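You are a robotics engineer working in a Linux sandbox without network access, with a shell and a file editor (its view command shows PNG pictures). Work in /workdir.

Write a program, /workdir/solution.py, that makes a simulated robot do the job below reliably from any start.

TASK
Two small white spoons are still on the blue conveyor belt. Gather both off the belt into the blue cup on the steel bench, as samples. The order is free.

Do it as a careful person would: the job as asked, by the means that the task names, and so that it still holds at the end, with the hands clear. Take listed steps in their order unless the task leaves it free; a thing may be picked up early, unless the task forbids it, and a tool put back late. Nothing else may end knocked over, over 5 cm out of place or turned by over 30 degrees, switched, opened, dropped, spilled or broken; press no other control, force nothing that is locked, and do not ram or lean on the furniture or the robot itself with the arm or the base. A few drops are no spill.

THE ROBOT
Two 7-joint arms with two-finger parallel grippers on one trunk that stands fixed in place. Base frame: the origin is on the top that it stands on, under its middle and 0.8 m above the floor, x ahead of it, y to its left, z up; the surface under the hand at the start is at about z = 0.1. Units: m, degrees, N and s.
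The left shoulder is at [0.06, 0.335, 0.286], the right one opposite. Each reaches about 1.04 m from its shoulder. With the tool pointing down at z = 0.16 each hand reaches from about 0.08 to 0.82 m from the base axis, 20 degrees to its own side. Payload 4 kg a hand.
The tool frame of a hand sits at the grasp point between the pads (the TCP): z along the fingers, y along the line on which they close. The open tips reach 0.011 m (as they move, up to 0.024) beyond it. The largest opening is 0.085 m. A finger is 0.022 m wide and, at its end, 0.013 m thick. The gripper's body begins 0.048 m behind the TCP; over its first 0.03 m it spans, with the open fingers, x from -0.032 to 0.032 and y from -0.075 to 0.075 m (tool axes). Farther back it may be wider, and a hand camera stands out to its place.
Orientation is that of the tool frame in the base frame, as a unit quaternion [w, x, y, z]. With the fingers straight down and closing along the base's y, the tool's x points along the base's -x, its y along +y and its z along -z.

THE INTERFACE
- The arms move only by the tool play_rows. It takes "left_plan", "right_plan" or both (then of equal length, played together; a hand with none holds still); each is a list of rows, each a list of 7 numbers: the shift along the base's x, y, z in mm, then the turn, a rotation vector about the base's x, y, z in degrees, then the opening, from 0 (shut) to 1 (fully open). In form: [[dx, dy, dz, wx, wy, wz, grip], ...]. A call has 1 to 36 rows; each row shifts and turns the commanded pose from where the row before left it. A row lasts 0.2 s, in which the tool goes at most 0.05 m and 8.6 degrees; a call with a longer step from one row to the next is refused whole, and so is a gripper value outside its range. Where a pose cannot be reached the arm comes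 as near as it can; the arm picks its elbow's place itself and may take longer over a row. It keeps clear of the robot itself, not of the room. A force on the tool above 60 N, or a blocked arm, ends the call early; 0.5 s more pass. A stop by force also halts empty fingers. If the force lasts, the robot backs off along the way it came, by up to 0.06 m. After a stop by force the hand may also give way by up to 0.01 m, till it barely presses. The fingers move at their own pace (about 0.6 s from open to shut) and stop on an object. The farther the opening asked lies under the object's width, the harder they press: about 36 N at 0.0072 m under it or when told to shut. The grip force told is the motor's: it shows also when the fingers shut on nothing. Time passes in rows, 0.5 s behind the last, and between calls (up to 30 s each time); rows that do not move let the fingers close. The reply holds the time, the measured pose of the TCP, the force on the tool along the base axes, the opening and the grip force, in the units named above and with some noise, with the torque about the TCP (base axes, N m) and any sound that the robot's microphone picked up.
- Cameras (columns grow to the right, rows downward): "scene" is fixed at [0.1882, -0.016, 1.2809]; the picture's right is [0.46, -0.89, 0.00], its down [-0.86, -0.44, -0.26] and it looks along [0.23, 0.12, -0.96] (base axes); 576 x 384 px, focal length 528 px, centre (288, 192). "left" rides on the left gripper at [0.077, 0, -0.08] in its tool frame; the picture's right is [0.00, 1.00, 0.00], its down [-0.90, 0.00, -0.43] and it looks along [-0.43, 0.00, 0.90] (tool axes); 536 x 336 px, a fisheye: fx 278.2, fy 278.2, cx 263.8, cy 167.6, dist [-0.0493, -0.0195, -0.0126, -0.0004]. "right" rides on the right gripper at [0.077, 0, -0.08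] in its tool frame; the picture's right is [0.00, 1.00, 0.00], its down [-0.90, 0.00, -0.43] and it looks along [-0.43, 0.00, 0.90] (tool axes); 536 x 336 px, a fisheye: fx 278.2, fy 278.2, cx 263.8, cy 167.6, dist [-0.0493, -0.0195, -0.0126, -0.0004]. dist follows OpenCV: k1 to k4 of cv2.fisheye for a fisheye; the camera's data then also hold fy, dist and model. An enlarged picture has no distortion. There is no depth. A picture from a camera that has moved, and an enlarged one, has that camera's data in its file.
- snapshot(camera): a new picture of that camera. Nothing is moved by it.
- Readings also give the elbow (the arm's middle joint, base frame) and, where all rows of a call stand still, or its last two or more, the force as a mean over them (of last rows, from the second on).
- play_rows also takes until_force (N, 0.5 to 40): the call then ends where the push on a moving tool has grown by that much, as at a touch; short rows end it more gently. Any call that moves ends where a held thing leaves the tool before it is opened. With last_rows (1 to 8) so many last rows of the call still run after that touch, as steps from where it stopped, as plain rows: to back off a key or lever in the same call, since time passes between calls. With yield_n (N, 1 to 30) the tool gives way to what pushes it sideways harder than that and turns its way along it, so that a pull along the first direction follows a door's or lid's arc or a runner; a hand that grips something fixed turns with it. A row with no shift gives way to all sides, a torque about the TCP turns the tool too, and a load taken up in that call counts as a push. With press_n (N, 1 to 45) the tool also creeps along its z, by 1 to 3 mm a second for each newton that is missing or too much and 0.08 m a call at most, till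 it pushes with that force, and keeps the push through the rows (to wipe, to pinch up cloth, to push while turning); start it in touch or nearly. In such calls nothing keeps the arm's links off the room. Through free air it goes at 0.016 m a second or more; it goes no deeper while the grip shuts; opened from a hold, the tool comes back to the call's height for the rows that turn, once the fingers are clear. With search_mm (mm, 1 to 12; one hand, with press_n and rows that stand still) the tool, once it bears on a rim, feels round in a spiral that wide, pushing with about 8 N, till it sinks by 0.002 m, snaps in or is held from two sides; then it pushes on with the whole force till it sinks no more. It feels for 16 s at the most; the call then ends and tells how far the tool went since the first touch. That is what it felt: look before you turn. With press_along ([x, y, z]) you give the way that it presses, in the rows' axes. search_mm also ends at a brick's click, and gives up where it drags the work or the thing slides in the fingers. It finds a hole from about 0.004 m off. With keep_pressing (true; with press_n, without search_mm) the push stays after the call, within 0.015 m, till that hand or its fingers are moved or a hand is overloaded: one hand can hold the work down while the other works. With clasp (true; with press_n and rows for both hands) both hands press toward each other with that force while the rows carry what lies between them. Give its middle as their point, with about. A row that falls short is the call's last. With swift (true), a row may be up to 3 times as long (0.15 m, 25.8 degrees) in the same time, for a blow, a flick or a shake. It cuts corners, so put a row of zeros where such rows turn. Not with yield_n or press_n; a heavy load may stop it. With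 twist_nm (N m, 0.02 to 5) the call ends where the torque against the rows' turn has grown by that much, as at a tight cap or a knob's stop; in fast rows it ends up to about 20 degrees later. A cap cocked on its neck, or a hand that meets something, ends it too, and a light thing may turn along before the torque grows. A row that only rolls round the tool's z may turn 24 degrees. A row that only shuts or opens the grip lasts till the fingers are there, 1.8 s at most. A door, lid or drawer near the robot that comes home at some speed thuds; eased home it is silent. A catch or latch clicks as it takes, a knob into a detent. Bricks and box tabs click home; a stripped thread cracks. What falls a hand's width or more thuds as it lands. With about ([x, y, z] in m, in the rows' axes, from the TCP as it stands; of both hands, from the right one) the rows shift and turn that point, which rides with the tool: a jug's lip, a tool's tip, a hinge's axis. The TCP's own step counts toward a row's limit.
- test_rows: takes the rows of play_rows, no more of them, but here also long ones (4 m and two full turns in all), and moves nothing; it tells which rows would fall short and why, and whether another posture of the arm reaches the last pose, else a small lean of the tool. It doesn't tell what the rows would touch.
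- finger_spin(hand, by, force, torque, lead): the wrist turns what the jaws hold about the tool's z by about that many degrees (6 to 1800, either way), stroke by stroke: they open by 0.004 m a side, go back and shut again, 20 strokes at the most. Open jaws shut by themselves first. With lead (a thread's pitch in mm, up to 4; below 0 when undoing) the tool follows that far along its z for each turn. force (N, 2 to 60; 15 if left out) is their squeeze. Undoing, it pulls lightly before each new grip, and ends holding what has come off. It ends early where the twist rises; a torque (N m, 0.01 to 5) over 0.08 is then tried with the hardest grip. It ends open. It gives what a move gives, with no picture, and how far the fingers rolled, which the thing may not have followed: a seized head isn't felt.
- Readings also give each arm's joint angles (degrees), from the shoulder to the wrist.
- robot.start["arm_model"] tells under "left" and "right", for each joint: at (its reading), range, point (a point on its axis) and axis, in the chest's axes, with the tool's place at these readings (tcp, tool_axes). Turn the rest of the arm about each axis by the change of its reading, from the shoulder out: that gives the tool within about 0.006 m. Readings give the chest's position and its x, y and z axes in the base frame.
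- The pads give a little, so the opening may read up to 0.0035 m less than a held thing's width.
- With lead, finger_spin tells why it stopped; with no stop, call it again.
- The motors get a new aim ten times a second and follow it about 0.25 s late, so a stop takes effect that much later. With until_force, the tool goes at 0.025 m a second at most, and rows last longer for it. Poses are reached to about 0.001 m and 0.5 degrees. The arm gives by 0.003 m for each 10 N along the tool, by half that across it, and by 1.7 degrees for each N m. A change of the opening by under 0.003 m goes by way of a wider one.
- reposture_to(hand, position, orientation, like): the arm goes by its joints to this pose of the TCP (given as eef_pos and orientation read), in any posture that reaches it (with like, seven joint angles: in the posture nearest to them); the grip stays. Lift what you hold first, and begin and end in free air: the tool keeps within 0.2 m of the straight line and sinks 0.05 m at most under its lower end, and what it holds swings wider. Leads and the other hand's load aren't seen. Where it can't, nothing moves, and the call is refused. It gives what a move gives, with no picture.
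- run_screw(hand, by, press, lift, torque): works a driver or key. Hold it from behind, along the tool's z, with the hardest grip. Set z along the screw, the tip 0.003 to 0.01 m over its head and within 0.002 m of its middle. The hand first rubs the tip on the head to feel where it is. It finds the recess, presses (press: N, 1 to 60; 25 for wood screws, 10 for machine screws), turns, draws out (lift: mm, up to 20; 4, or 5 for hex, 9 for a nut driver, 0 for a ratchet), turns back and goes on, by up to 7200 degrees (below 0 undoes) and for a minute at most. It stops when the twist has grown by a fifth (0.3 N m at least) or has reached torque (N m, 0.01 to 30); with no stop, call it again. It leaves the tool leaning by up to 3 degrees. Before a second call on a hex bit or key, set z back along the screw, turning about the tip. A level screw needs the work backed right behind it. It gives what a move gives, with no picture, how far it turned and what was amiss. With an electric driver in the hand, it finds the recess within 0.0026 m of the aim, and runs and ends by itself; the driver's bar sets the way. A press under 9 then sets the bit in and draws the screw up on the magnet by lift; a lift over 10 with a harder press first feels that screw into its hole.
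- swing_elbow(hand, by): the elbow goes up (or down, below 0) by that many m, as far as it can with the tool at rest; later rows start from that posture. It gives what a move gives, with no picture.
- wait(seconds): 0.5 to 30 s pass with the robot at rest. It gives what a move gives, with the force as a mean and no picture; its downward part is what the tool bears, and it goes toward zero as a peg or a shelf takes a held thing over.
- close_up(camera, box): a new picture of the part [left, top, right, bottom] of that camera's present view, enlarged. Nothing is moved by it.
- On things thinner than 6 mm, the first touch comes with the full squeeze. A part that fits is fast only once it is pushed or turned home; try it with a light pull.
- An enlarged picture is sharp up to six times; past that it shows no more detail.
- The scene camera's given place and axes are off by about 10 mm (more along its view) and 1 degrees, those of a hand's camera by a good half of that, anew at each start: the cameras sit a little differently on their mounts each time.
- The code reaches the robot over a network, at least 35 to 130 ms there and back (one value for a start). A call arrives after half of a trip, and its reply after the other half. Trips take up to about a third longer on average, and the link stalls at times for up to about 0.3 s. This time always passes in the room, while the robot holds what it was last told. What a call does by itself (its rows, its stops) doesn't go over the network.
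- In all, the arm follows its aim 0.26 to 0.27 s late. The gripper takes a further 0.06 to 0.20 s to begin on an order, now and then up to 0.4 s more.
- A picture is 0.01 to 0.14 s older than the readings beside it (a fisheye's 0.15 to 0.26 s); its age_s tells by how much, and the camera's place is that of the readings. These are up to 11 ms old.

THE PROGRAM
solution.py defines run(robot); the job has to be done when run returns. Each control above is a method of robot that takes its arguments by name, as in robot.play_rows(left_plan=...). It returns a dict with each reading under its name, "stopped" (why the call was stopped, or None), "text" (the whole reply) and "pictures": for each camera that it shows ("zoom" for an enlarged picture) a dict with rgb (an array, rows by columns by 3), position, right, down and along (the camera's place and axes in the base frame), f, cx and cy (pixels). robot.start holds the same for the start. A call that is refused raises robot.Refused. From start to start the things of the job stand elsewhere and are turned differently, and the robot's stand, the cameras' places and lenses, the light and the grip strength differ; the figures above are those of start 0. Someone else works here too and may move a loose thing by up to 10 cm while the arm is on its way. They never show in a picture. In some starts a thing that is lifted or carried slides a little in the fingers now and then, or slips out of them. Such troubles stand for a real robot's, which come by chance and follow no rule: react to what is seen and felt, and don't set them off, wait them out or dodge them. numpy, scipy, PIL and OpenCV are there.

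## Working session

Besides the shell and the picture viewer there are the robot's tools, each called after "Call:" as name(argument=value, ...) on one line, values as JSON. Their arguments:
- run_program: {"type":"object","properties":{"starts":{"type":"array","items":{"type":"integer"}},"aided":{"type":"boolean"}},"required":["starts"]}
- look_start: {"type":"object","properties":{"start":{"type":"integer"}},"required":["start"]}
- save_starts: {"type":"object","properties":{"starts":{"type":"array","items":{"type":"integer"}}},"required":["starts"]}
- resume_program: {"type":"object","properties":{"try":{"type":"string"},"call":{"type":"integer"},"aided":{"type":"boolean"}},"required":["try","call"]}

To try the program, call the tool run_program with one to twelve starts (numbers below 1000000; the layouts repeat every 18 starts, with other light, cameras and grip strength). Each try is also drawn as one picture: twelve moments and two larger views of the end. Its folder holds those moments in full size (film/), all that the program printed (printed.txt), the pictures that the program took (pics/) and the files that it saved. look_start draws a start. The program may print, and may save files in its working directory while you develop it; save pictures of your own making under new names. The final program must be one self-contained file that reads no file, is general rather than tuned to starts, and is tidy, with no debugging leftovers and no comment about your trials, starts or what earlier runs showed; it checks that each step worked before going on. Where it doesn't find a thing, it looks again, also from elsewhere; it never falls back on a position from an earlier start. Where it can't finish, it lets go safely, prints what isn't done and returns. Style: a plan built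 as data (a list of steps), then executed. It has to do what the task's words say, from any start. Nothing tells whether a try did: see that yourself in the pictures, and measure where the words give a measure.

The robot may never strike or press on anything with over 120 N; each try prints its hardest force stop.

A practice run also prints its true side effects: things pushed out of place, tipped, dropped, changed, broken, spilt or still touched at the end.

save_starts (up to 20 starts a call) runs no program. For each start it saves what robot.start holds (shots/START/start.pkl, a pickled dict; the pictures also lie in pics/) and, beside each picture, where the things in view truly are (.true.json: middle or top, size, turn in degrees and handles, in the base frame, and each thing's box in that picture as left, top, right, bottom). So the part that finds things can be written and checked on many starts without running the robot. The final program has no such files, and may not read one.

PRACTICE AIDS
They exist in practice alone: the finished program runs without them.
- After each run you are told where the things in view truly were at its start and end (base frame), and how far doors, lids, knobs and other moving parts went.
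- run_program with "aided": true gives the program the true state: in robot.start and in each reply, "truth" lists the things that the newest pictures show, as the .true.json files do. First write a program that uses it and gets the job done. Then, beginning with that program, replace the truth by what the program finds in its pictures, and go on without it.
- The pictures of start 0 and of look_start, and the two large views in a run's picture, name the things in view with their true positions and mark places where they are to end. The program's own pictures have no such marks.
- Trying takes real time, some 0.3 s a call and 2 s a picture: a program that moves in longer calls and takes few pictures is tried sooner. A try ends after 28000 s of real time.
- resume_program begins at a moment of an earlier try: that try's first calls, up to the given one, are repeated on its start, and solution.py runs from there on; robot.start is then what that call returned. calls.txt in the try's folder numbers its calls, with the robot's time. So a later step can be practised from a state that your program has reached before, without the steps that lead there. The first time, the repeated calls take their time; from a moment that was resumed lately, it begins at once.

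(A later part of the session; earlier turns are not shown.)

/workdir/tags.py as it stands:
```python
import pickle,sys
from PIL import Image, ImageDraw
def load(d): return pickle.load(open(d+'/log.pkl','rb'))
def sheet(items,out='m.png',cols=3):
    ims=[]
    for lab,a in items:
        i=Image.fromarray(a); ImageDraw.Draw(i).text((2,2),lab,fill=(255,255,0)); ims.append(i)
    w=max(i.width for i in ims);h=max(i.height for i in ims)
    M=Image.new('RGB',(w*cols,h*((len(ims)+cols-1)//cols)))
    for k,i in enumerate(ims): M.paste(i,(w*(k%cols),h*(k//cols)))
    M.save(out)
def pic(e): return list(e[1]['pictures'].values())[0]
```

```bash
cd /workdir; cat tab.py; python tab.py; ls runs; ls shots/0 shots/0/pics; cat shots/0/pics/*scene*.true.json | head -150
```

```text
import json,pickle,sys,glob,os
for d in sorted(glob.glob('shots/*'),key=lambda s:int(s.split('/')[1])):
    s=pickle.load(open(d+'/start.pkl','rb'))
    T={}
    for c in ('scene','left','right'):
        for t in json.load(open(f'{d}/pics/000_{c}.true.json'))['things']:
            T.setdefault((t['name'],tuple(t['centre'])),[t,[]])[1].append(c[0])
    print(d,s['left_eef_pos'],s['right_eef_pos'],s['pictures']['scene']['position'],s['pictures']['scene']['f'])
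    for (n,c),(t,cs) in T.items():
        if n in('plastic spoon','sample cup','measuring wheel','scorched spoon','batch tub','catch tray'): print('   ',n,c,t.get('size'),t.get('yaw'),t.get('tilt'),t.get('foot_top_z'),cs)
shots/0 [0.412, 0.2042, 0.2998] [0.4383, -0.139, 0.3333] [ 0.1882 -0.016   1.2809] 527.5
    plastic spoon (0.538, 0.012, 0.103) [0.052, 0.026, 0.006] 22.0 180 [0.1, 0.106] ['s', 'l', 'r']
    sample cup (0.409, 0.185, 0.028) [0.084, 0.082, 0.055] -28.0 0 [0.0, 0.055] ['s', 'l', 'r']
    plastic spoon (0.67, 0.046, 0.103) [0.052, 0.026, 0.006] -35.0 0 [0.1, 0.106] ['s', 'l', 'r']
    measuring wheel (0.315, 0.094, 0.132) None None None None ['s', 'l', 'r']
    batch tub (0.3, 0.405, 0.029) [0.098, 0.098, 0.057] -90.0 0 [0.0, 0.057] ['s', 'l', 'r']
    catch tray (0.254, -0.071, 0.025) [0.37, 0.201, 0.05] -90.0 0 [0.0, 0.05] ['s', 'l', 'r']
    scorched spoon (0.329, -0.345, 0.007) [0.052, 0.026, 0.006] -93.0 0 [0.004, 0.01] ['s', 'l', 'r']
shots/1 [0.4268, 0.1709, 0.3357] [0.4246, -0.1769, 0.3346] [0.3345 0.0352 1.0288] 410.6
    plastic spoon (0.588, -0.038, 0.103) [0.052, 0.026, 0.006] 22.0 180 [0.1, 0.106] ['s', 'l', 'r']
    sample cup (0.139, 0.003, 0.028) [0.084, 0.082, 0.055] 12.0 0 [0.0, 0.055] ['s', 'l', 'r']
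    plastic spoon (0.522, -0.039, 0.103) [0.052, 0.026, 0.006] -87.0 0 [0.1, 0.106] ['s', 'l', 'r']
    measuring wheel (0.365, 0.044, 0.132) None None None None ['s', 'l', 'r']
    catch tray (0.304, -0.121, 0.025) [0.37, 0.201, 0.05] -90.0 0 [0.0, 0.05] ['s', 'l', 'r']
    batch tub (0.35, 0.355, 0.029) [0.098, 0.098, 0.057] -90.0 0 [0.0, 0.057] ['s', 'l', 'r']
    scorched spoon (0.379, -0.395, 0.007) [0.052, 0.026, 0.006] -93.0 0 [0.004, 0.01] ['s', 'l', 'r']
    scorched spoon (0.314, -0.456, 0.007) [0.052, 0.026, 0.006] 86.0 0 [0.004, 0.01] ['s', 'l', 'r']
shots/2 [0.3932, 0.238, 0.3079] [0.4958, -0.2233, 0.3095] [0.2531 0.0998 0.9155] 386.0
    plastic spoon (0.538, -0.038, 0.103) [0.052, 0.026, 0.006] 22.0 180 [0.1, 0.106] ['s', 'l', 'r']
    sample cup (0.455, 0.16, 0.028) [0.084, 0.082, 0.055] 61.0 0 [0.0, 0.055] ['s', 'l', 'r']
    plastic spoon (0.64, -0.025, 0.103) [0.052, 0.026, 0.006] 132.0 0 [0.1, 0.106] ['s', 'l', 'r']
    measuring wheel (0.315, 0.044, 0.132) None None None None ['s', 'l', 'r']
    batch tub (0.3, 0.355, 0.029) [0.098, 0.098, 0.057] -90.0 0 [0.0, 0.057] ['s', 'l', 'r']
    scorched spoon (0.329, -0.395, 0.007) [0.052, 0.026, 0.006] -93.0 0 [0.004, 0.01] ['s', 'l', 'r']
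    catch tray (0.254, -0.121, 0.025) [0.37, 0.201, 0.05] -90.0 0 [0.0, 0.05] ['s', 'l', 'r']
shots/3 [0.3563, 0.1205, 0.3739] [0.4208, -0.1856, 0.3497] [ 0.2195 -0.0257  1.1154] 405.8
    plastic spoon (0.588, -0.038, 0.103) [0.052, 0.026, 0.006] 22.0 180 [0.1, 0.106] ['s', 'l', 'r']
    sample cup (0.167, 0.193, 0.028) [0.084, 0.082, 0.055] -158.0 0 [0.0, 0.055] ['s', 'l', 'r']
    plastic spoon (0.675, -0.197, 0.103) [0.052, 0.026, 0.006] -46.0 0 [0.1, 0.106] ['s', 'l', 'r']
    measuring wheel (0.365, 0.044, 0.132) None None None None ['s', 'l', 'r']
    catch tray (0.304, -0.121, 0.025) [0.37, 0.201, 0.05] -90.0 0 [0.0, 0.05] ['s', 'l', 'r']
    scorched spoon (0.379, -0.395, 0.007) [0.052, 0.026, 0.006] -93.0 0 [0.004, 0.01] ['s', 'l', 'r']
    batch tub (0.35, 0.355, 0.029) [0.098, 0.098, 0.057] -90.0 0 [0.0, 0.057] ['s', 'l', 'r']
shots/4 [0.4257, 0.1737, 0.349] [0.4763, -0.2613, 0.3131] [-0.0521  0.101   1.0098] 317.5
    plastic spoon (0.538, -0.038, 0.103) [0.052, 0.026, 0.006] 22.0 180 [0.1, 0.106] ['s', 'l', 'r']
    sample cup (0.139, 0.196, 0.028) [0.084, 0.082, 0.055] 78.0 0 [0.0, 0.055] ['s', 'l', 'r']
    plastic spoon (0.511, -0.168, 0.103) [0.052, 0.026, 0.006] 79.0 0 [0.1, 0.106] ['s', 'l', 'r']
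    measuring wheel (0.315, 0.044, 0.132) None None None None ['s', 'l', 'r']
    scorched spoon (0.329, -0.395, 0.007) [0.052, 0.026, 0.006] -93.0 0 [0.004, 0.01] ['s', 'l', 'r']
    catch tray (0.254, -0.121, 0.025) [0.37, 0.201, 0.05] -90.0 0 [0.0, 0.05] ['s', 'l', 'r']
    batch tub (0.3, 0.355, 0.029) [0.098, 0.098, 0.057] -90.0 0 [0.0, 0.057] ['s', 'l', 'r']
    scorched spoon (0.264, -0.456, 0.007) [0.052, 0.026, 0.006] 86.0 0 [0.004, 0.01] ['s', 'l', 'r']
shots/5 [0.4531, -0.079, 0.3205] [0.3761, -0.4752, 0.3587] [-0.0043 -0.1203  1.1029] 273.9
    plastic spoon (0.587, -0.388, 0.103) [0.052, 0.026, 0.006] 22.0 180 [0.1, 0.106] ['s', 'l', 'r']
    sample cup (0.109, -0.061, 0.028) [0.084, 0.082, 0.055] -7.0 0 [0.0, 0.055] ['s', 'l', 'r']
    plastic spoon (0.687, -0.468, 0.103) [0.052, 0.026, 0.006] -14.0 0 [0.1, 0.106] ['s', 'l', 'r']
    measuring wheel (0.365, -0.306, 0.132) None None None None ['s', 'l', 'r']
    batch tub (0.35, 0.005, 0.029) [0.098, 0.098, 0.057] -90.0 0 [0.0, 0.057] ['s', 'l', 'r']
    catch tray (0.304, -0.471, 0.025) [0.37, 0.201, 0.05] -90.0 0 [0.0, 0.05] ['s', 'l', 'r']
    scorched spoon (0.379, -0.745, 0.007) [0.052, 0.026, 0.006] -93.0 0 [0.004, 0.01] ['s', 'l', 'r']
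shots/6 [0.508, 0.1935, 0.2861] [0.4608, -0.2879, 0.3091] [ 0.0782 -0.1103  1.1076] 464.5
    plastic spoon (0.538, -0.038, 0.103) [0.052, 0.026, 0.006] 22.0 180 [0.1, 0.106] ['s', 'l', 'r']
    sample cup (0.049, 0.209, 0.028) [0.084, 0.082, 0.055] -163.0 0 [0.0, 0.055] ['s', 'l', 'r']
    plastic spoon (0.501, -0.252, 0.103) [0.052, 0.026, 0.006] -67.0 0 [0.1, 0.106] ['s', 'l', 'r']
    measuring wheel (0.315, 0.044, 0.132) None None None None ['s', 'l', 'r']
    scorched spoon (0.329, -0.395, 0.007) [0.052, 0.026, 0.006] -93.0 0 [0.004, 0.01] ['s', 'l', 'r']
    batch tub (0.3, 0.355, 0.029) [0.098, 0.098, 0.057] -90.0 0 [0.0, 0.057] ['s', 'l', 'r']
shots/7 [0.5418, -0.0403, 0.3252] [0.4664, -0.5079, 0.3157] [ 0.1811 -0.056   1.0995] 267.7
    plastic spoon (0.588, -0.388, 0.103) [0.052, 0.026, 0.006] 22.0 180 [0.1, 0.106] ['s', 'l', 'r']
    sample cup (0.202, -0.032, 0.028) [0.084, 0.082, 0.055] -161.0 0 [0.0, 0.055] ['s', 'l', 'r']
    plastic spoon (0.567, -0.537, 0.103) [0.052, 0.026, 0.006] -73.0 0 [0.1, 0.106] ['s', 'l', 'r']
    measuring wheel (0.365, -0.306, 0.132) None None None None ['s', 'l', 'r']
    catch tray (0.304, -0.471, 0.025) [0.37, 0.201, 0.05] -90.0 0 [0.0, 0.05] ['s', 'l', 'r']
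    batch tub (0.35, 0.005, 0.029) [0.098, 0.098, 0.057] -90.0 0 [0.0, 0.057] ['s', 'l', 'r']
    scorched spoon (0.379, -0.745, 0.007) [0.052, 0.026, 0.006] -93.0 0 [0.004, 0.01] ['s', 'l', 'r']
shots/8 [0.5432, -0.0184, 0.3267] [0.3866, -0.559, 0.3481] [ 0.1889 -0.3011  1.1338] 420.0
    plastic spoon (0.587, -0.388, 0.103) [0.052, 0.026, 0.006] 22.0 180 [0.1, 0.106] ['s', 'l', 'r']
    sample cup (0.159, -0.013, 0.028) [0.084, 0.082, 0.055] 175.0 0 [0.0, 0.055] ['s', 'l', 'r']
    plastic spoon (0.571, -0.483, 0.103) [0.052, 0.026, 0.006] 139.0 0 [0.1, 0.106] ['s', 'l', 'r']
    measuring wheel (0.365, -0.306, 0.132) None None None None ['s', 'l', 'r']
    catch tray (0.304, -0.471, 0.025) [0.37, 0.201, 0.05] -90.0 0 [0.0, 0.05] ['s', 'l', 'r']
    batch tub (0.35, 0.005, 0.029) [0.098, 0.098, 0.057] -90.0 0 [0.0, 0.057] ['s', 'l', 'r']
    scorched spoon (0.379, -0.745, 0.007) [0.052, 0.026, 0.006] -93.0 0 [0.004, 0.01] ['s', 'l', 'r']
shots/9 [0.3306, 0.1794, 0.368] [0.4415, -0.1279, 0.3219] [0.1172 0.0367 1.0684] 300.4
    plastic spoon (0.588, 0.012, 0.103) [0.052, 0.026, 0.006] 22.0 180 [0.1, 0.106] ['s', 'l', 'r']
    sample cup (0.062, 0.131, 0.028) [0.084, 0.082, 0.055] 60.0 0 [0.0, 0.055] ['s', 'l', 'r']
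    plastic spoon (0.507, 0.022, 0.103) [0.052, 0.026, 0.006] 110.0 0 [0.1, 0.106] ['s', 'l', 'r']
    measuring wheel (0.365, 0.094, 0.132) None None None None ['s', 'l', 'r']
    catch tray (0.304, -0.071, 0.025) [0.37, 0.201, 0.05] -90.0 0 [0.0, 0.05] ['s', 'l', 'r']
    scorched spoon (0.379, -0.345, 0.007) [0.052, 0.026, 0.006] -93.0 0 [0.004, 0.01] ['s', 'l', 'r']
    batch tub (0.35, 0.405, 0.029) [0.098, 0.098, 0.057] -90.0 0 [0.0, 0.057] ['s', 'l', 'r']
    scorched spoon (0.314, -0.406, 0.007) [0.052, 0.026, 0.006] 86.0 0 [0.004, 0.01] ['s', 'l', 'r']
shots/10 [0.3479, 0.1431, 0.3877] [0.4904, -0.2345, 0.3221] [ 0.0306 -0.1481  1.0138] 455.3
    plastic spoon (0.538, -0.038, 0.103) [0.052, 0.026, 0.006] 22.0 180 [0.1, 0.106] ['s', 'l', 'r']
    sample cup (0.139, 0.217, 0.028) [0.084, 0.082, 0.055] 28.0 0 [0.0, 0.055] ['s', 'l', 'r']
    plastic spoon (0.538, -0.117, 0.103) [0.052, 0.026, 0.006] -26.0 0 [0.1, 0.106] ['s', 'l', 'r']
    measuring wheel (0.315, 0.044, 0.132) None None None None ['s', 'l', 'r']
    scorched spoon (0.329, -0.395, 0.007) [0.052, 0.026, 0.006] -93.0 0 [0.004, 0.01] ['s', 'l', 'r']
    catch tray (0.254, -0.121, 0.025) [0.37, 0.201, 0.05] -90.0 0 [0.0, 0.05] ['s', 'l', 'r']
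    batch tub (0.3, 0.355, 0.029) [0.098, 0.098, 0.057] -90.0 0 [0.0, 0.057] ['s', 'l', 'r']
    scorched spoon (0.264, -0.456, 0.007) [0.052, 0.026, 0.006] 86.0 0 [0.004, 0.01] ['s', 'l', 'r']
shots/11 [0.4276, 0.1693, 0.3478] [0.4292, -0.1654, 0.3036] [ 0.1091 -0.0527  0.9661] 527.5
    plastic spoon (0.538, -0.038, 0.103) [0.052, 0.026, 0.006] 22.0 180 [0.1, 0.106] ['s', 'l', 'r']
    sample cup (0.258, 0.207, 0.028) [0.084, 0.082, 0.055] 45.0 0 [0.0, 0.055] ['s', 'l', 'r']
    plastic spoon (0.454, -0.147, 0.103) [0.052, 0.026, 0.006] 113.0 0 [0.1, 0.106] ['s', 'l', 'r']
    measuring wheel (0.315, 0.044, 0.132) None None None None ['s', 'l', 'r']
    catch tray (0.254, -0.121, 0.025) [0.37, 0.201, 0.05] -90.0 0 [0.0, 0.05] ['s', 'l', 'r']
    scorched spoon (0.329, -0.395, 0.007) [0.052, 0.026, 0.006] -93.0 0 [0.004, 0.01] ['s', 'l', 'r']
    batch tub (0.3, 0.355, 0.029) [0.098, 0.098, 0.057] -90.0 0 [0.0, 0.057] ['s', 'l', 'r']
    scorched spoon (0.264, -0.456, 0.007) [0.052, 0.026, 0.006] 86.0 0 [0.004, 0.01] ['s', 'l', 'r']
shots/12 [0.4332, 0.1538, 0.3127] [0.4127, -0.2031, 0.3353] [0.1875 0.1475 1.079 ] 356.9
    plastic spoon (0.588, -0.038, 0.103) [0.052, 0.026, 0.006] 22.0 180 [0.1, 0.106] ['s', 'l', 'r']
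    sample cup (0.139, 0.14, 0.028) [0.084, 0.082, 0.055] -63.0 0 [0.0, 0.055] ['s', 'l', 'r']
    plastic spoon (0.618, -0.211, 0.103) [0.052, 0.026, 0.006] -156.0 0 [0.1, 0.106] ['s', 'l', 'r']
    measuring wheel (0.365, 0.044, 0.132) None None None None ['s', 'l', 'r']
    catch tray (0.304, -0.121, 0.025) [0.37, 0.201, 0.05] -90.0 0 [0.0, 0.05] ['s', 'l', 'r']
    batch tub (0.35, 0.355, 0.029) [0.098, 0.098, 0.057] -90.0 0 [0.0, 0.057] ['s', 'l', 'r']
    scorched spoon (0.379, -0.395, 0.007) [0.052, 0.026, 0.006] -93.0 0 [0.004, 0.01] ['s', 'l', 'r']
    scorched spoon (0.314, -0.456, 0.007) [0.052, 0.026, 0.006] 86.0 0 [0.004, 0.01] ['s', 'l', 'r']
shots/13 [0.455, -0.0675, 0.3926] [0.3931, -0.6091, 0.2925] [ 0.0057 -0.2736  1.1063] 495.6
    plastic spoon (0.588, -0.388, 0.103) [0.052, 0.026, 0.006] 22.0 180 [0.1, 0.106] ['s', 'l', 'r']
    sample cup (0.199, 0.011, 0.028) [0.084, 0.082, 0.055] -21.0 0 [0.0, 0.055] ['s', 'l', 'r']
    plastic spoon (0.496, -0.368, 0.103) [0.052, 0.026, 0.006] 39.0 0 [0.1, 0.106] ['s', 'l', 'r']
    scorched spoon (0.379, -0.745, 0.007) [0.052, 0.026, 0.006] -93.0 0 [0.004, 0.01] ['s', 'l', 'r']
    catch tray (0.304, -0.471, 0.025) [0.37, 0.201, 0.05] -90.0 0 [0.0, 0.05] ['s', 'l', 'r']
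    measuring wheel (0.365, -0.306, 0.132) None None None None ['s', 'l', 'r']
    scorched spoon (0.314, -0.806, 0.007) [0.052, 0.026, 0.006] 86.0 0 [0.004, 0.01] ['s', 'l', 'r']
shots/14 [0.43, 0.1627, 0.3382] [0.4247, -0.1758, 0.3728] [0.0158 0.2481 1.4448] 461.9
    plastic spoon (0.538, 0.012, 0.103) [0.052, 0.026, 0.006] 22.0 180 [0.1, 0.106] ['s', 'l', 'r']
    sample cup (0.041, 0.16, 0.028) [0.084, 0.082, 0.055] -104.0 0 [0.0, 0.055] ['s', 'l', 'r']
    plastic spoon (0.62, -0.154, 0.103) [0.052, 0.026, 0.006] -47.0 0 [0.1, 0.106] ['s', 'l', 'r']
    measuring wheel (0.315, 0.094, 0.132) None None None None ['s', 'l', 'r']
    catch tray (0.254, -0.071, 0.025) [0.37, 0.201, 0.05] -90.0 0 [0.0, 0.05] ['s', 'l', 'r']
    scorched spoon (0.329, -0.345, 0.007) [0.052, 0.026, 0.006] -93.0 0 [0.004, 0.01] ['s', 'l', 'r']
    batch tub (0.3, 0.405, 0.029) [0.098, 0.098, 0.057] -90.0 0 [0.0, 0.057] ['s', 'l', 'r']
shots/15 [0.4344, 0.3264, 0.3677] [0.4529, -0.0792, 0.3738] [-0.0371 -0.0177  0.9851] 498.5
    plastic spoon (0.538, 0.012, 0.103) [0.052, 0.026, 0.006] 22.0 180 [0.1, 0.106] ['s', 'l', 'r']
    sample cup (0.176, 0.249, 0.028) [0.084, 0.082, 0.055] -112.0 0 [0.0, 0.055] ['s', 'l', 'r']
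    plastic spoon (0.569, -0.055, 0.103) [0.052, 0.026, 0.006] -80.0 0 [0.1, 0.106] ['s', 'l', 'r']
    measuring wheel (0.315, 0.094, 0.132) None None None None ['s', 'l', 'r']
    batch tub (0.3, 0.405, 0.029) [0.098, 0.098, 0.057] -90.0 0 [0.0, 0.057] ['s', 'l', 'r']
    catch tray (0.254, -0.071, 0.025) [0.37, 0.201, 0.05] -90.0 0 [0.0, 0.05] ['s', 'l', 'r']
shots/16 [0.3839, 0.2527, 0.3803] [0.355, -0.1248, 0.3837] [-0.0185  0.249   0.9798] 336.3
    plastic spoon (0.538, 0.012, 0.103) [0.052, 0.026, 0.006] 22.0 180 [0.1, 0.106] ['s', 'l', 'r']
    sample cup (0.188, 0.242, 0.028) [0.084, 0.082, 0.055] -67.0 0 [0.0, 0.055] ['s', 'l', 'r']
    plastic spoon (0.548, -0.098, 0.103) [0.052, 0.026, 0.006] -29.0 0 [0.1, 0.106] ['s', 'l', 'r']
    measuring wheel (0.315, 0.094, 0.132) None None None None ['s', 'l', 'r']
    catch tray (0.254, -0.071, 0.025) [0.37, 0.201, 0.05] -90.0 0 [0.0, 0.05] ['s', 'l', 'r']
    batch tub (0.3, 0.405, 0.029) [0.098, 0.098, 0.057] -90.0 0 [0.0, 0.057] ['s', 'l', 'r']
    scorched spoon (0.329, -0.345, 0.007) [0.052, 0.026, 0.006] -93.0 0 [0.004, 0.01] ['s', 'l', 'r']
shots/17 [0.4226, 0.182, 0.3172] [0.4415, -0.1286, 0.2965] [-0.1155  0.1058  0.9812] 311.3
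    plastic spoon (0.538, -0.038, 0.103) [0.052, 0.026, 0.006] 22.0 180 [0.1, 0.106] ['s', 'l', 'r']
    sample cup (0.098, 0.189, 0.028) [0.084, 0.082, 0.055] -168.0 0 [0.0, 0.055] ['s', 'l', 'r']
    plastic spoon (0.412, -0.097, 0.103) [0.052, 0.026, 0.006] 144.0 0 [0.1, 0.106] ['s', 'l', 'r']
    measuring wheel (0.315, 0.044, 0.132) None None None None ['s', 'l', 'r']
    catch tray (0.254, -0.121, 0.025) [0.37, 0.201, 0.05] -90.0 0 [0.0, 0.05] ['s', 'l', 'r']
    batch tub (0.3, 0.355, 0.029) [0.098, 0.098, 0.057] -90.0 0 [0.0, 0.057] ['s', 'l', 'r']
    scorched spoon (0.329, -0.395, 0.007) [0.052, 0.026, 0.006] -93.0 0 [0.004, 0.01] ['s', 'l', 'r']
002_start14
003_start14
004_start10
005_start10
006_start10
007_start0
007_start10
008_start0
008_start1
008_start2
008_start3
008_start4
008_start5
shots/0:
pics
start.pkl

shots/0/pics:
000_left.json
000_left.png
000_left.true.json
000_right.json
000_right.png
000_right.true.json
000_scene.json
000_scene.png
000_scene.true.json
{"time_s": 0.0, "things": [{"name": "plastic spoon", "centre": [0.538, 0.012, 0.103], "size": [0.052, 0.026, 0.006], "yaw": 22.0, "tilt": 180, "foot_top_z": [0.1, 0.106], "box": [330, 186, 341, 208]}, {"name": "sample cup", "centre": [0.409, 0.185, 0.028], "size": [0.084, 0.082, 0.055], "yaw": -28.0, "tilt": 0, "foot_top_z": [0.0, 0.055], "box": [227, 197, 263, 233]}, {"name": "plastic spoon", "centre": [0.67, 0.046, 0.103], "size": [0.052, 0.026, 0.006], "yaw": -35.0, "tilt": 0, "foot_top_z": [0.1, 0.106], "box": [338, 136, 358, 149]}, {"name": "encoder arm", "centre": [0.331, 0.132, 0.129], "handles": [[0.315, 0.132, 0.132]], "moves": "turns", "axis": [0.0, 1.0, 0.0], "pivot": [0.47, 0.146, 0.112], "now": -0.0, "shut_open": [0.0, 100.0], "box": [230, 188, 275, 270]}, {"name": "measuring wheel",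 "centre": [0.315, 0.094, 0.132], "moves": "turns", "axis": [0.0, -1.0, 0.0], "pivot": [0.315, 0.093, 0.132], "now": -0.0, "shut_open": [0.0, 360.0], "box": [250, 250, 267, 275]}, {"name": "tub lid", "centre": [0.3, 0.405, 0.056], "size": [0.106, 0.106, 0.01], "yaw": -90.0, "tilt": 0, "foot_top_z": [0.052, 0.061], "box": [119, 188, 164, 231]}, {"name": "pressure knob", "centre": [0.5, 0.534, 0.232], "handles": [[0.5, 0.534, 0.237]], "moves": "turns", "axis": [0.0, 0.0, -1.0], "pivot": [0.5, 0.534, 0.224], "now": 180.0, "shut_open": [0.0, 180.0], "box": [114, 75, 130, 93]}, {"name": "batch tub", "centre": [0.3, 0.405, 0.029], "size": [0.098, 0.098, 0.057], "yaw": -90.0, "tilt": 0, "foot_top_z": [0.0, 0.057], "box": [140, 208, 165, 233]}, {"name": "catch tray", "centre": [0.254, -0.071, 0.025], "size": [0.37, 0.201, 0.05], "yaw": -90.0, "tilt": 0, "foot_top_z": [0.0, 0.05], "handles": [[0.162, -0.071, 0.034]], "box": [226, 274, 388, 384]}, {"name": "sensor cable", "centre": [0.642, -0.403, 0.14], "corners": [[0.746, -0.358, 0.108], [0.746, -0.358, 0.108], [0.535, -0.427, 0.185], [0.535, -0.427, 0.185]], "top_z": 0.185, "box": [516, 194, 529, 285]}, {"name": "scorched spoon", "centre": [0.329, -0.345, 0.007], "size": [0.052, 0.026, 0.006], "yaw": -93.0, "tilt": 0, "foot_top_z": [0.004, 0.01], "box": [416, 346, 437, 362]}, {"name": "air shut-off valve", "centre": [0.5, 0.6, 0.231], "handles": [[0.5, 0.6, 0.237]], "moves": "turns", "axis": [0.0, 0.0, -1.0], "pivot": [0.5, 0.6, 0.224], "now": 90.0, "shut_open": [0.0, 90.0], "box": [86, 63, 105, 81]}, {"name": "valve cable", "centre": [0.733, 0.38, 0.088], "corners": [[0.74, 0.379, 0.004], [0.725, 0.387, 0.172], [0.725, 0.387, 0.172], [0.74, 0.379, 0.004]], "top_z": 0.172, "box": [233, 47, 245, 79]}, {"name": "air hose", "centre":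 [0.771, 0.375, 0.151], "corners": [[0.8, 0.37, 0.104], [0.73, 0.385, 0.188], [0.73, 0.385, 0.188], [0.8, 0.37, 0.104]], "top_z": 0.188, "box": [235, 37, 258, 44]}, {"name": "inspection dish", "centre": [0.295, -0.375, 0.008], "size": [0.135, 0.11, 0.016], "yaw": -90.0, "tilt": 0, "foot_top_z": [0.0, 0.016], "box": [398, 340, 468, 384]}, {"name": "condensate cup", "centre": [0.5, 0.539, 0.035], "size": [0.068, 0.066, 0.07], "yaw": -90.0, "tilt": 0, "foot_top_z": [0.0, 0.07], "box": [124, 102, 152, 124]}]}
```

View /workdir/start0/pics/000_scene.png

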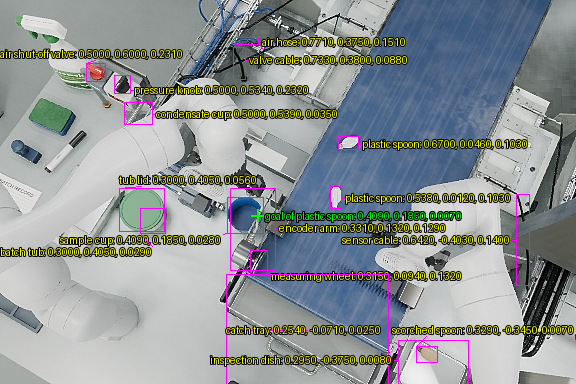

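```bash
cd /workdir; python -c "
from tags import *
it=[]
for s in (0,1,3,5):
    L=load(f'runs/008_start{s}')
    for e in L:
        if e[0] in('survey','cupfar'): it.append((f'{s} {e[0]}',pic(e)['rgb']))
sheet(it,'m.png',4)
"
```

```text
(no output)
```

View /workdir/m.png

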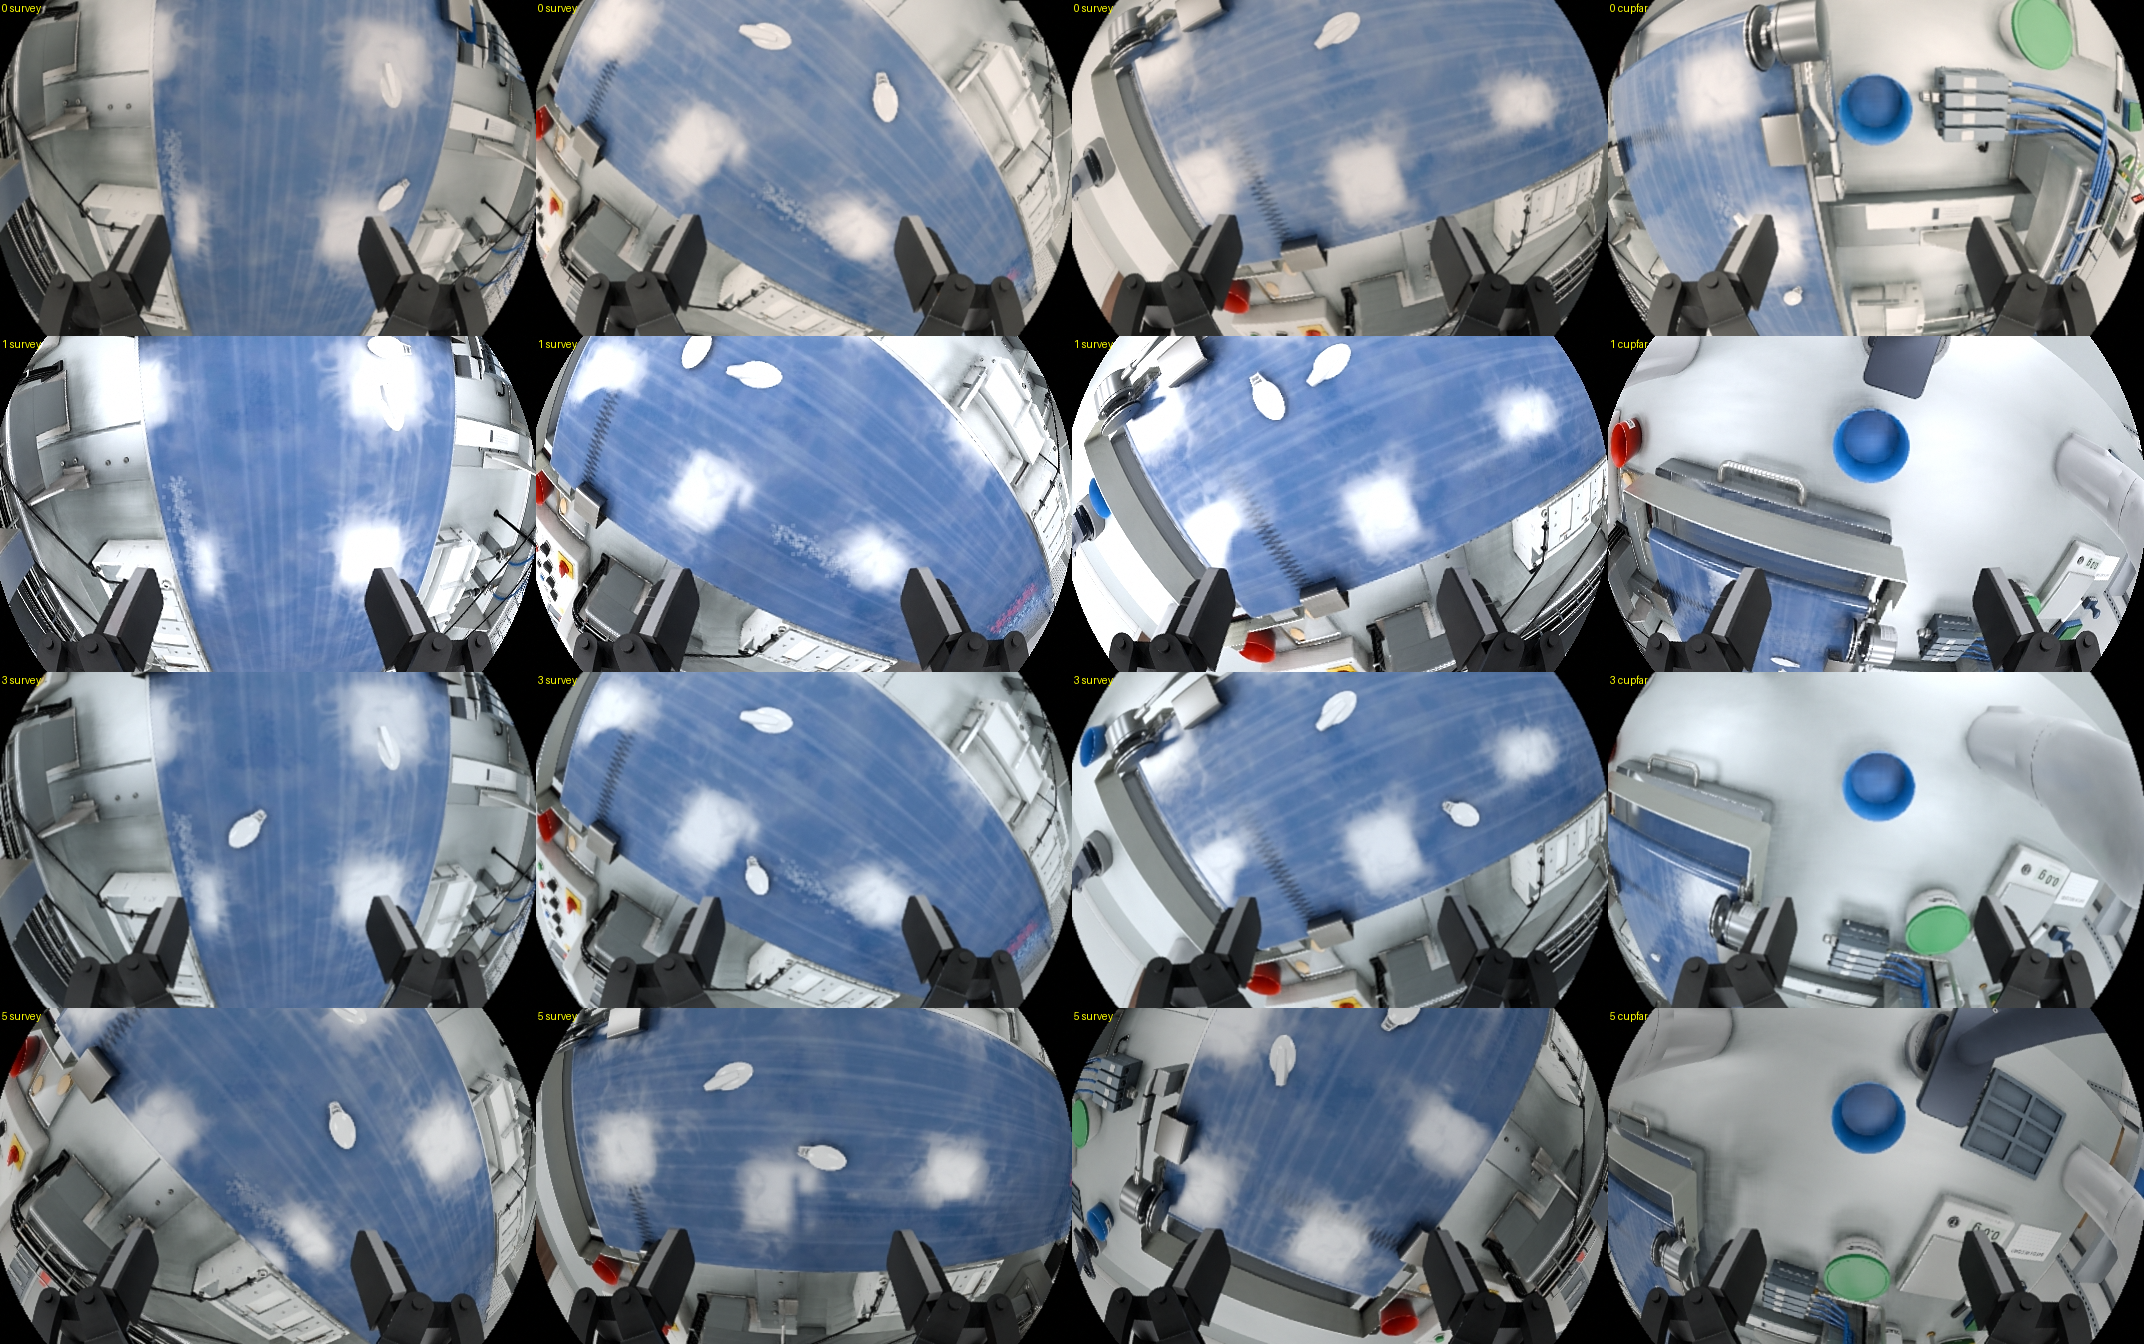

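```bash
cd /workdir; for s in 1 3; do echo == $s; cut -c1-75,170-330 runs/008_start$s/printed.txt | grep -v "left \[" | head -70; done
```

```text
== 1
6.9 right [ 0.6381 -0.1724  0.3   ] -4 err [-0.3 -0.9 -1.9] [1.5, 47.8, -41
9.0 right [ 0.6682 -0.08    0.3   ] -55 err [ 0.1 -0.8 -1.5] [20.1, 60.6, -
11.4 right [ 0.5552 -0.1219  0.3   ] -115 err [-0.9 -0.9 -0.8] [9.4, 34.4, 
15.4 right [0.139 0.003 0.28 ] 17 err [ 0.  -0.4 -0.5] [23.2, 16.9, -67.2, 
TRUTH [([0.588, -0.038, 0.103], 22.0, 180), ([0.522, -0.039, 0.103], -87.0,
17.7 right [0.139 0.003 0.22 ] 17 err [-0.5  1.2  0.8] [28.6, 21.9, -63.0, 
20.9 right [ 0.6436 -0.0155  0.2   ] 22 err [-3.9  0.  -2.4] [16.3, 61.5, -
24.0 right [ 0.6105 -0.0936  0.19  ] -68 err [-1.2 -0.8  1.6] [7.4, 49.4, -
25.2 right [ 0.5815 -0.0406  0.145 ] -68 err [-2.3  1.  -1. ] [13.1, 51.5, 
29.0 right [ 0.5815 -0.0406  0.115 ] -68 err [-0.5 -0.9  4.2] [12.9, 53.0, ght hand): the force on the tool changed by as mu []
touch [ 0.581  -0.0415  0.1192]
29.8 right [ 0.581  -0.0415  0.1262] -68 err [-0.9  0.4  0.1] [12.3, 51.1, 
31.6 right [ 0.581  -0.0415  0.1262] -68 err [-0.9  0.8  0.4] [12.3, 51.1, 
32.9 right [ 0.581  -0.0415  0.1562] -68 err [ 0.5 -0.2 -1. ] [13.0, 51.0, 
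34.2 right [ 0.581  -0.0415  0.21  ] -68 err [-0.5 -0.8  0.5] [13.5, 48.1, 
35.9 right [0.139 0.003 0.21 ] 17 err [284.7 -27.9   0.8] [11.8, 35.0, -46.and): the held thing left the tool; the comma []
LOST in carry [ 0.4237 -0.0249  0.2108]
37.4 right [ 0.4237 -0.0249  0.25  ] -38 err [ 0.4 -0.6 -1.4] [11.1, 32.7, 
TRUTH [([0.407, -0.015, 0.103], 104.0, 180), ([0.522, -0.039, 0.103], -87.0
39.4 right [ 0.4237 -0.0249  0.22  ] -38 err [ 0.6 -0.4 -1.9] [11.7, 34.5, 
41.0 right [ 0.4215 -0.0732  0.2   ] -76 err [ 0.2 -1.6  0.2] [10.4, 29.0, 
44.1 right [ 0.4652 -0.0005  0.19  ] 14 err [ 1.1  0.6 -0.2] [9.9, 46.6, -5
45.3 right [ 0.4087 -0.0218  0.145 ] 14 err [ 2.6  0.4 -0.3] [7.9, 43.9, -5
48.2 right [ 0.4087 -0.0218  0.115 ] 14 err [ 0.7  0.6 12.3] [8.3, 45.3, -5ht hand): the force on the tool changed by as mu []
touch [ 0.4094 -0.0212  0.1273]
49.0 right [ 0.4094 -0.0212  0.1343] 14 err [-0.2 -0.7  0.3] [6.0, 44.5, -5
50.3 right [ 0.4094 -0.0212  0.1343] 14 err [-0.4 -0.9  0. ] [5.8, 44.5, -5
51.5 right [ 0.4094 -0.0212  0.1643] 14 err [ 0.   1.3 -0.2] [7.6, 42.5, -5
LOST on lift
52.6 right [ 0.4094 -0.0212  0.2143] 14 err [-2.4 -0.6  0.3] [5.9, 38.7, -6
TRUTH [([0.407, -0.015, 0.103], 104.0, 180), ([0.522, -0.039, 0.103], -87.0
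54.6 right [ 0.4094 -0.0212  0.22  ] 14 err [-1.6 -0.2  0.1] [5.9, 38.5, -6
57.6 right [ 0.4215 -0.0732  0.2   ] -76 err [-0.9  0.3 -0.2] [10.8, 29.1, 
60.7 right [ 0.4652 -0.0005  0.19  ] 14 err [-0.5 -0.  -0.7] [10.1, 46.3, -
61.9 right [ 0.4087 -0.0218  0.145 ] 14 err [-1.4  3.7  0.1] [8.8, 43.7, -5
64.7 right [ 0.4087 -0.0218  0.115 ] 14 err [-1.1 -0.2 14.4] [8.6, 44.8, -5t hand): the force on the tool changed by as mu []
touch [ 0.4076 -0.022   0.1294]
65.4 right [ 0.4076 -0.022   0.1364] 14 err [-0.7 -0.3  0.5] [5.8, 44.1, -5
66.9 right [ 0.4076 -0.022   0.1364] 14 err [-0.5 -0.5  0.1] [5.8, 44.1, -5
68.1 right [ 0.4076 -0.022   0.1664] 14 err [-0.1  0.8 -1.6] [7.4, 42.3, -5
LOST on lift
69.2 right [ 0.4076 -0.022   0.2164] 14 err [-1.4  0.8  0.3] [6.2, 38.5, -6
TRUTH [([0.407, -0.015, 0.103], 104.0, 180), ([0.522, -0.039, 0.103], -87.0
71.2 right [ 0.4076 -0.022   0.22  ] 14 err [-1.9  0.7  0.4] [6.3, 38.4, -6
74.2 right [ 0.4215 -0.0732  0.2   ] -76 err [ 0.4  1.2 -0.7] [11.0, 29.3, 
77.2 right [ 0.4652 -0.0005  0.19  ] 14 err [ 0.9 -0.3  0.2] [9.9, 46.1, -5
78.4 right [ 0.4087 -0.0218  0.145 ] 14 err [0.6 0.1 1.5] [8.1, 43.3, -55.7
81.2 right [ 0.4087 -0.0218  0.115 ] 14 err [ 0.5 -0.6 13. ] [8.6, 44.8, -5ht hand): the force on the tool changed by as mu []
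touch [ 0.4092 -0.0224  0.128 ]
82.0 right [ 0.4092 -0.0224  0.135 ] 14 err [-0.6  0.6 -0.3] [6.4, 44.1, -5
83.3 right [ 0.4092 -0.0224  0.135 ] 14 err [-0.4  0.5 -0.5] [6.4, 44.1, -5
84.5 right [ 0.4092 -0.0224  0.165 ] 14 err [-1.   0.3 -0.1] [7.5, 41.8, -5
LOST on lift
85.6 right [ 0.4092 -0.0224  0.215 ] 14 err [-0.1  0.7 -3.1] [6.5, 38.7, -5
TRUTH [([0.407, -0.015, 0.103], 104.0, 180), ([0.522, -0.039, 0.103], -87.0
87.6 right [ 0.4092 -0.0224  0.22  ] 14 err [-0.2  0.9 -1.5] [6.4, 38.4, -5
90.7 right [ 0.4215 -0.0732  0.2   ] -76 err [-0.9  1.3  0.6] [11.4, 28.8, 
93.8 right [ 0.4652 -0.0005  0.19  ] 14 err [-2.4  1.4 -0.1] [10.3, 46.1, -
95.0 right [ 0.4087 -0.0218  0.145 ] 14 err [-3.6  1.4  1.6] [8.6, 43.0, -5
97.8 right [ 0.4087 -0.0218  0.115 ] 14 err [-1.3  1.4 14.8] [8.9, 44.5, -5ht hand): the force on the tool changed by as mu []
touch [ 0.4074 -0.0204  0.1298]
98.6 right [ 0.4074 -0.0204  0.1368] 14 err [-0.5 -0.2  0.4] [6.4, 43.7, -5
100.1 right [ 0.4074 -0.0204  0.1368] 14 err [-0.3 -0.2  0.5] [6.4, 43.7, -
101.3 right [ 0.4074 -0.0204  0.1668] 14 err [0.  0.7 0.6] [8.1, 41.8, -56.
LOST on lift
102.4 right [ 0.4074 -0.0204  0.2168] 14 err [-2.3  0.7 -0.2] [6.8, 38.2, -
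== 3
6.6 right [ 0.6381 -0.1724  0.3   ] -4 err [ 2.2  3.5 -0.5] [3.2, 47.5, -37
8.8 right [ 0.6682 -0.08    0.3   ] -55 err [-1.6 -0.9 -0.5] [19.9, 59.7, -
11.2 right [ 0.5552 -0.1219  0.3   ] -115 err [-0.4 -0.5  2.2] [12.4, 33.6,
15.5 right [0.167 0.193 0.28 ] 19 err [ 2.1  0.7 -1.8] [53.3, 41.5, -52.9, 
TRUTH [([0.588, -0.038, 0.103], 22.0, 180), ([0.675, -0.197, 0.103], -46.0,
17.8 right [0.167 0.193 0.22 ] 19 err [ 4.  -0.3 -0.7] [52.2, 44.0, -51.5, 
21.2 right [ 0.6436 -0.0155  0.2   ] 22 err [ 2.4 -0.1 -2.4] [17.0, 62.4, -
24.5 right [ 0.6105 -0.0936  0.19  ] -68 err [0.5 0.9 1.8] [7.8, 49.5, -36.
25.7 right [ 0.5815 -0.0406  0.145 ] -68 err [ 2.5  0.5 -0.5] [13.3, 51.8, 
MOVED hover [0.588, -0.038, 0.103] 22.0 [0.564, -0.102, 0.103] 25.0
26.9 right [ 0.5815 -0.0406  0.2   ] -68 err [ 0.9 -0.3  0.9] [13.5, 48.5, 
29.7 right [ 0.5096 -0.1274  0.2   ] -155 err [ 0.2 -0.6  0.3] [12.6, 31.6,
32.8 right [ 0.5894 -0.1564  0.19  ] -65 err [-0.7 -0.6  0.6] [-1.7, 44.6, 
34.6 right [ 0.5577 -0.105   0.145 ] -65 err [-2.2  3.1  1.8] [4.6, 45.9, -
38.4 right [ 0.5577 -0.105   0.115 ] -65 err [-0.8  0.9  4.2] [4.7, 47.7, -ht hand): the force on the tool changed by as mu []
touch [ 0.5569 -0.1041  0.1192]
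39.3 right [ 0.5569 -0.1041  0.1262] -65 err [ 0.  -0.6 -0.2] [4.0, 45.9, -
41.1 right [ 0.5569 -0.1041  0.1262] -65 err [-0.2 -0.3  0.2] [4.0, 45.8, -
42.7 right [ 0.5569 -0.1041  0.1562] -65 err [ 0.6  0.3 -1. ] [4.4, 45.4, -
43.8 right [ 0.5569 -0.1041  0.21  ] -65 err [ 1.1 -0.8 -0.5] [4.2, 42.3, -
47.1 right [0.167 0.193 0.21 ] 19 err [ 0.4  0.2 -0.4] [50.7, 46.6, -56.6, 
47.8 right [0.167 0.193 0.21 ] 19 err [0.9 0.2 0.4] [50.6, 46.5, -56.7, 74.e held thing left the tool; the comma ['heard: thud']
rel [  2.  -6. 203.] 0 -11.642121420880358
LOST in carry [0.1679 0.1932 0.2104]
49.5 right [0.1679 0.1932 0.25  ] 19 err [ 0.8 -1.1  1. ] [50.7, 44.1, -57.
TRUTH [([0.675, -0.197, 0.103], -46.0, 0)] [0.167 0.193 0.028]
51.7 right [0.1679 0.1932 0.22  ] 19 err [ 0.5 -1.4  0.9] [50.4, 45.6, -56.
56.4 right [ 0.6318 -0.2387  0.2   ] -136 err [0.8 0.4 0.4] [-0.2, 43.3, -1
59.5 right [ 0.7167 -0.2402  0.19  ] -46 err [ 0.1 -0.2  0.1] [-1.3, 59.6, 
61.3 right [ 0.6785 -0.2006  0.145 ] -46 err [-2.4  0.5 -0.4] [-1.8, 56.2, 
65.0 right [ 0.6785 -0.2006  0.115 ] -46 err [0.9 0.4 7. ] [-1.8, 57.9, -35 hand): the force on the tool changed by as mu []
touch [ 0.6794 -0.2002  0.122 ]
65.8 right [ 0.6794 -0.2002  0.1235] -46 err [-1.2  0.6 -0.5] [-1.8, 57.6, 
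67.7 right [ 0.6794 -0.2002  0.1235] -46 err [-1.   0.6  0.6] [-1.8, 57.6, 
68.9 right [ 0.6794 -0.2002  0.1535] -46 err [-1.3 -0.8  0.1] [-1.6, 55.9, 
70.1 right [ 0.6794 -0.2002  0.21  ] -46 err [-1.9 -0.4 -1.6] [-0.6, 53.6, 
73.8 right [0.167 0.193 0.21 ] 19 err [ 82.1 -63.9   2.4] [38.8, 39.2, -50. hand): the held thing left the tool; the comm []
LOST in carry [0.2491 0.1291 0.2124]
75.4 right [0.2491 0.1291 0.25  ] 8 err [ 1.3 -0.7  0.8] [38.9, 37.1, -51.5
TRUTH [([0.41, 0.058, 0.103], 71.0, 180)] [0.167 0.193 0.028]
77.5 right [0.2491 0.1291 0.22  ] 8 err [ 1.5 -0.2  1.4] [38.9, 38.7, -50.6
81.2 right [0.3905 0.0013 0.2   ] -109 err [ 2.1  0.  -0.2] [30.8, 29.2, -2
84.3 right [0.4667 0.0385 0.19  ] -19 err [ 2.  -0.9  0.8] [20.9, 44.2, -41
85.6 right [0.4077 0.0514 0.145 ] -19 err [ 7.7 -1.   6.7] [24.1, 42.4, -40
86.9 right [0.4077 0.0514 0.115 ] -19 err [ 6.8  0.1 37. ] [24.0, 42.3, -40hand): the force on the tool changed by as muc []
touch [0.4145 0.0515 0.152 ]
87.7 right [0.4145 0.0515 0.159 ] -20 err [-0.8  0.8 -2. ] [22.7, 40.9, -40
89.2 right [0.4145 0.0515 0.159 ] -20 err [-0.7  1.1 -1.9] [22.4, 40.8, -41
90.5 right [0.4145 0.0515 0.189 ] -20 err [ 0.1 -0.6 -0.6] [23.2, 39.9, -41
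LOST on lift
91.7 right [0.4145 0.0515 0.239 ] -20 err [ 0.3 -0.5 -0.8] [23.1, 37.2, -43
TRUTH [([0.41, 0.058, 0.103], 71.0, 180)] [0.167 0.193 0.028]
93.7 right [0.4145 0.0515 0.22  ] -20 err [ 1.   0.2 -0.7] [23.2, 38.3, -42
96.7 right [0.3905 0.0013 0.2   ] -109 err [ 0.   0.4 -0.4] [32.3, 28.8, -2
100.1 right [0.4667 0.0385 0.19  ] -19 err [ 0.4 -0.3 -1.3] [20.5, 43.5, -4
101.3 right [0.4077 0.0514 0.145 ] -19 err [ 5.7 -0.5  6. ] [24.0, 41.5, -3
102.6 right [0.4077 0.0514 0.115 ] -19 err [ 4.3  1.1 36.2] [23.9, 41.3, -4 hand): the force on the tool changed by as muc []
touch [0.412  0.0525 0.1512]
103.4 right [0.412  0.0525 0.1582] -20 err [ 0.3  0.5 -1.2] [22.6, 40.0, -4
105.0 right [0.412  0.0525 0.1582] -20 err [ 0.3  0.3 -0.8] [22.4, 39.9, -4
106.2 right [0.412  0.0525 0.1882] -20 err [-1.1  0.7 -0.9] [23.3, 39.0, -4
LOST on lift
107.3 right [0.412  0.0525 0.2382] -20 err [ 0.4  0.4 -0.9] [23.2, 36.3, -4
TRUTH [([0.41, 0.058, 0.103], 71.0, 180)] [0.167 0.193 0.028]
109.3 right [0.412  0.0525 0.22  ] -20 err [ 0.   0.5 -1.6] [23.3, 37.3, -4
112.4 right [0.3905 0.0013 0.2   ] -109 err [ 0.7 -0.9 -1.9] [33.4, 28.8, -
115.5 right [0.4667 0.0385 0.19  ] -19 err [ 1.7 -1.8 -0.8] [19.8, 42.4, -4
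116.7 right [0.4077 0.0514 0.145 ] -19 err [ 6.  -0.5  5. ] [23.7, 40.8, -3
118.1 right [0.4077 0.0514 0.115 ] -19 err [ 5.2  0.8 34.6] [23.6, 40.5, -3 hand): the force on the tool changed by as muc []
touch [0.4129 0.0522 0.1496]
```

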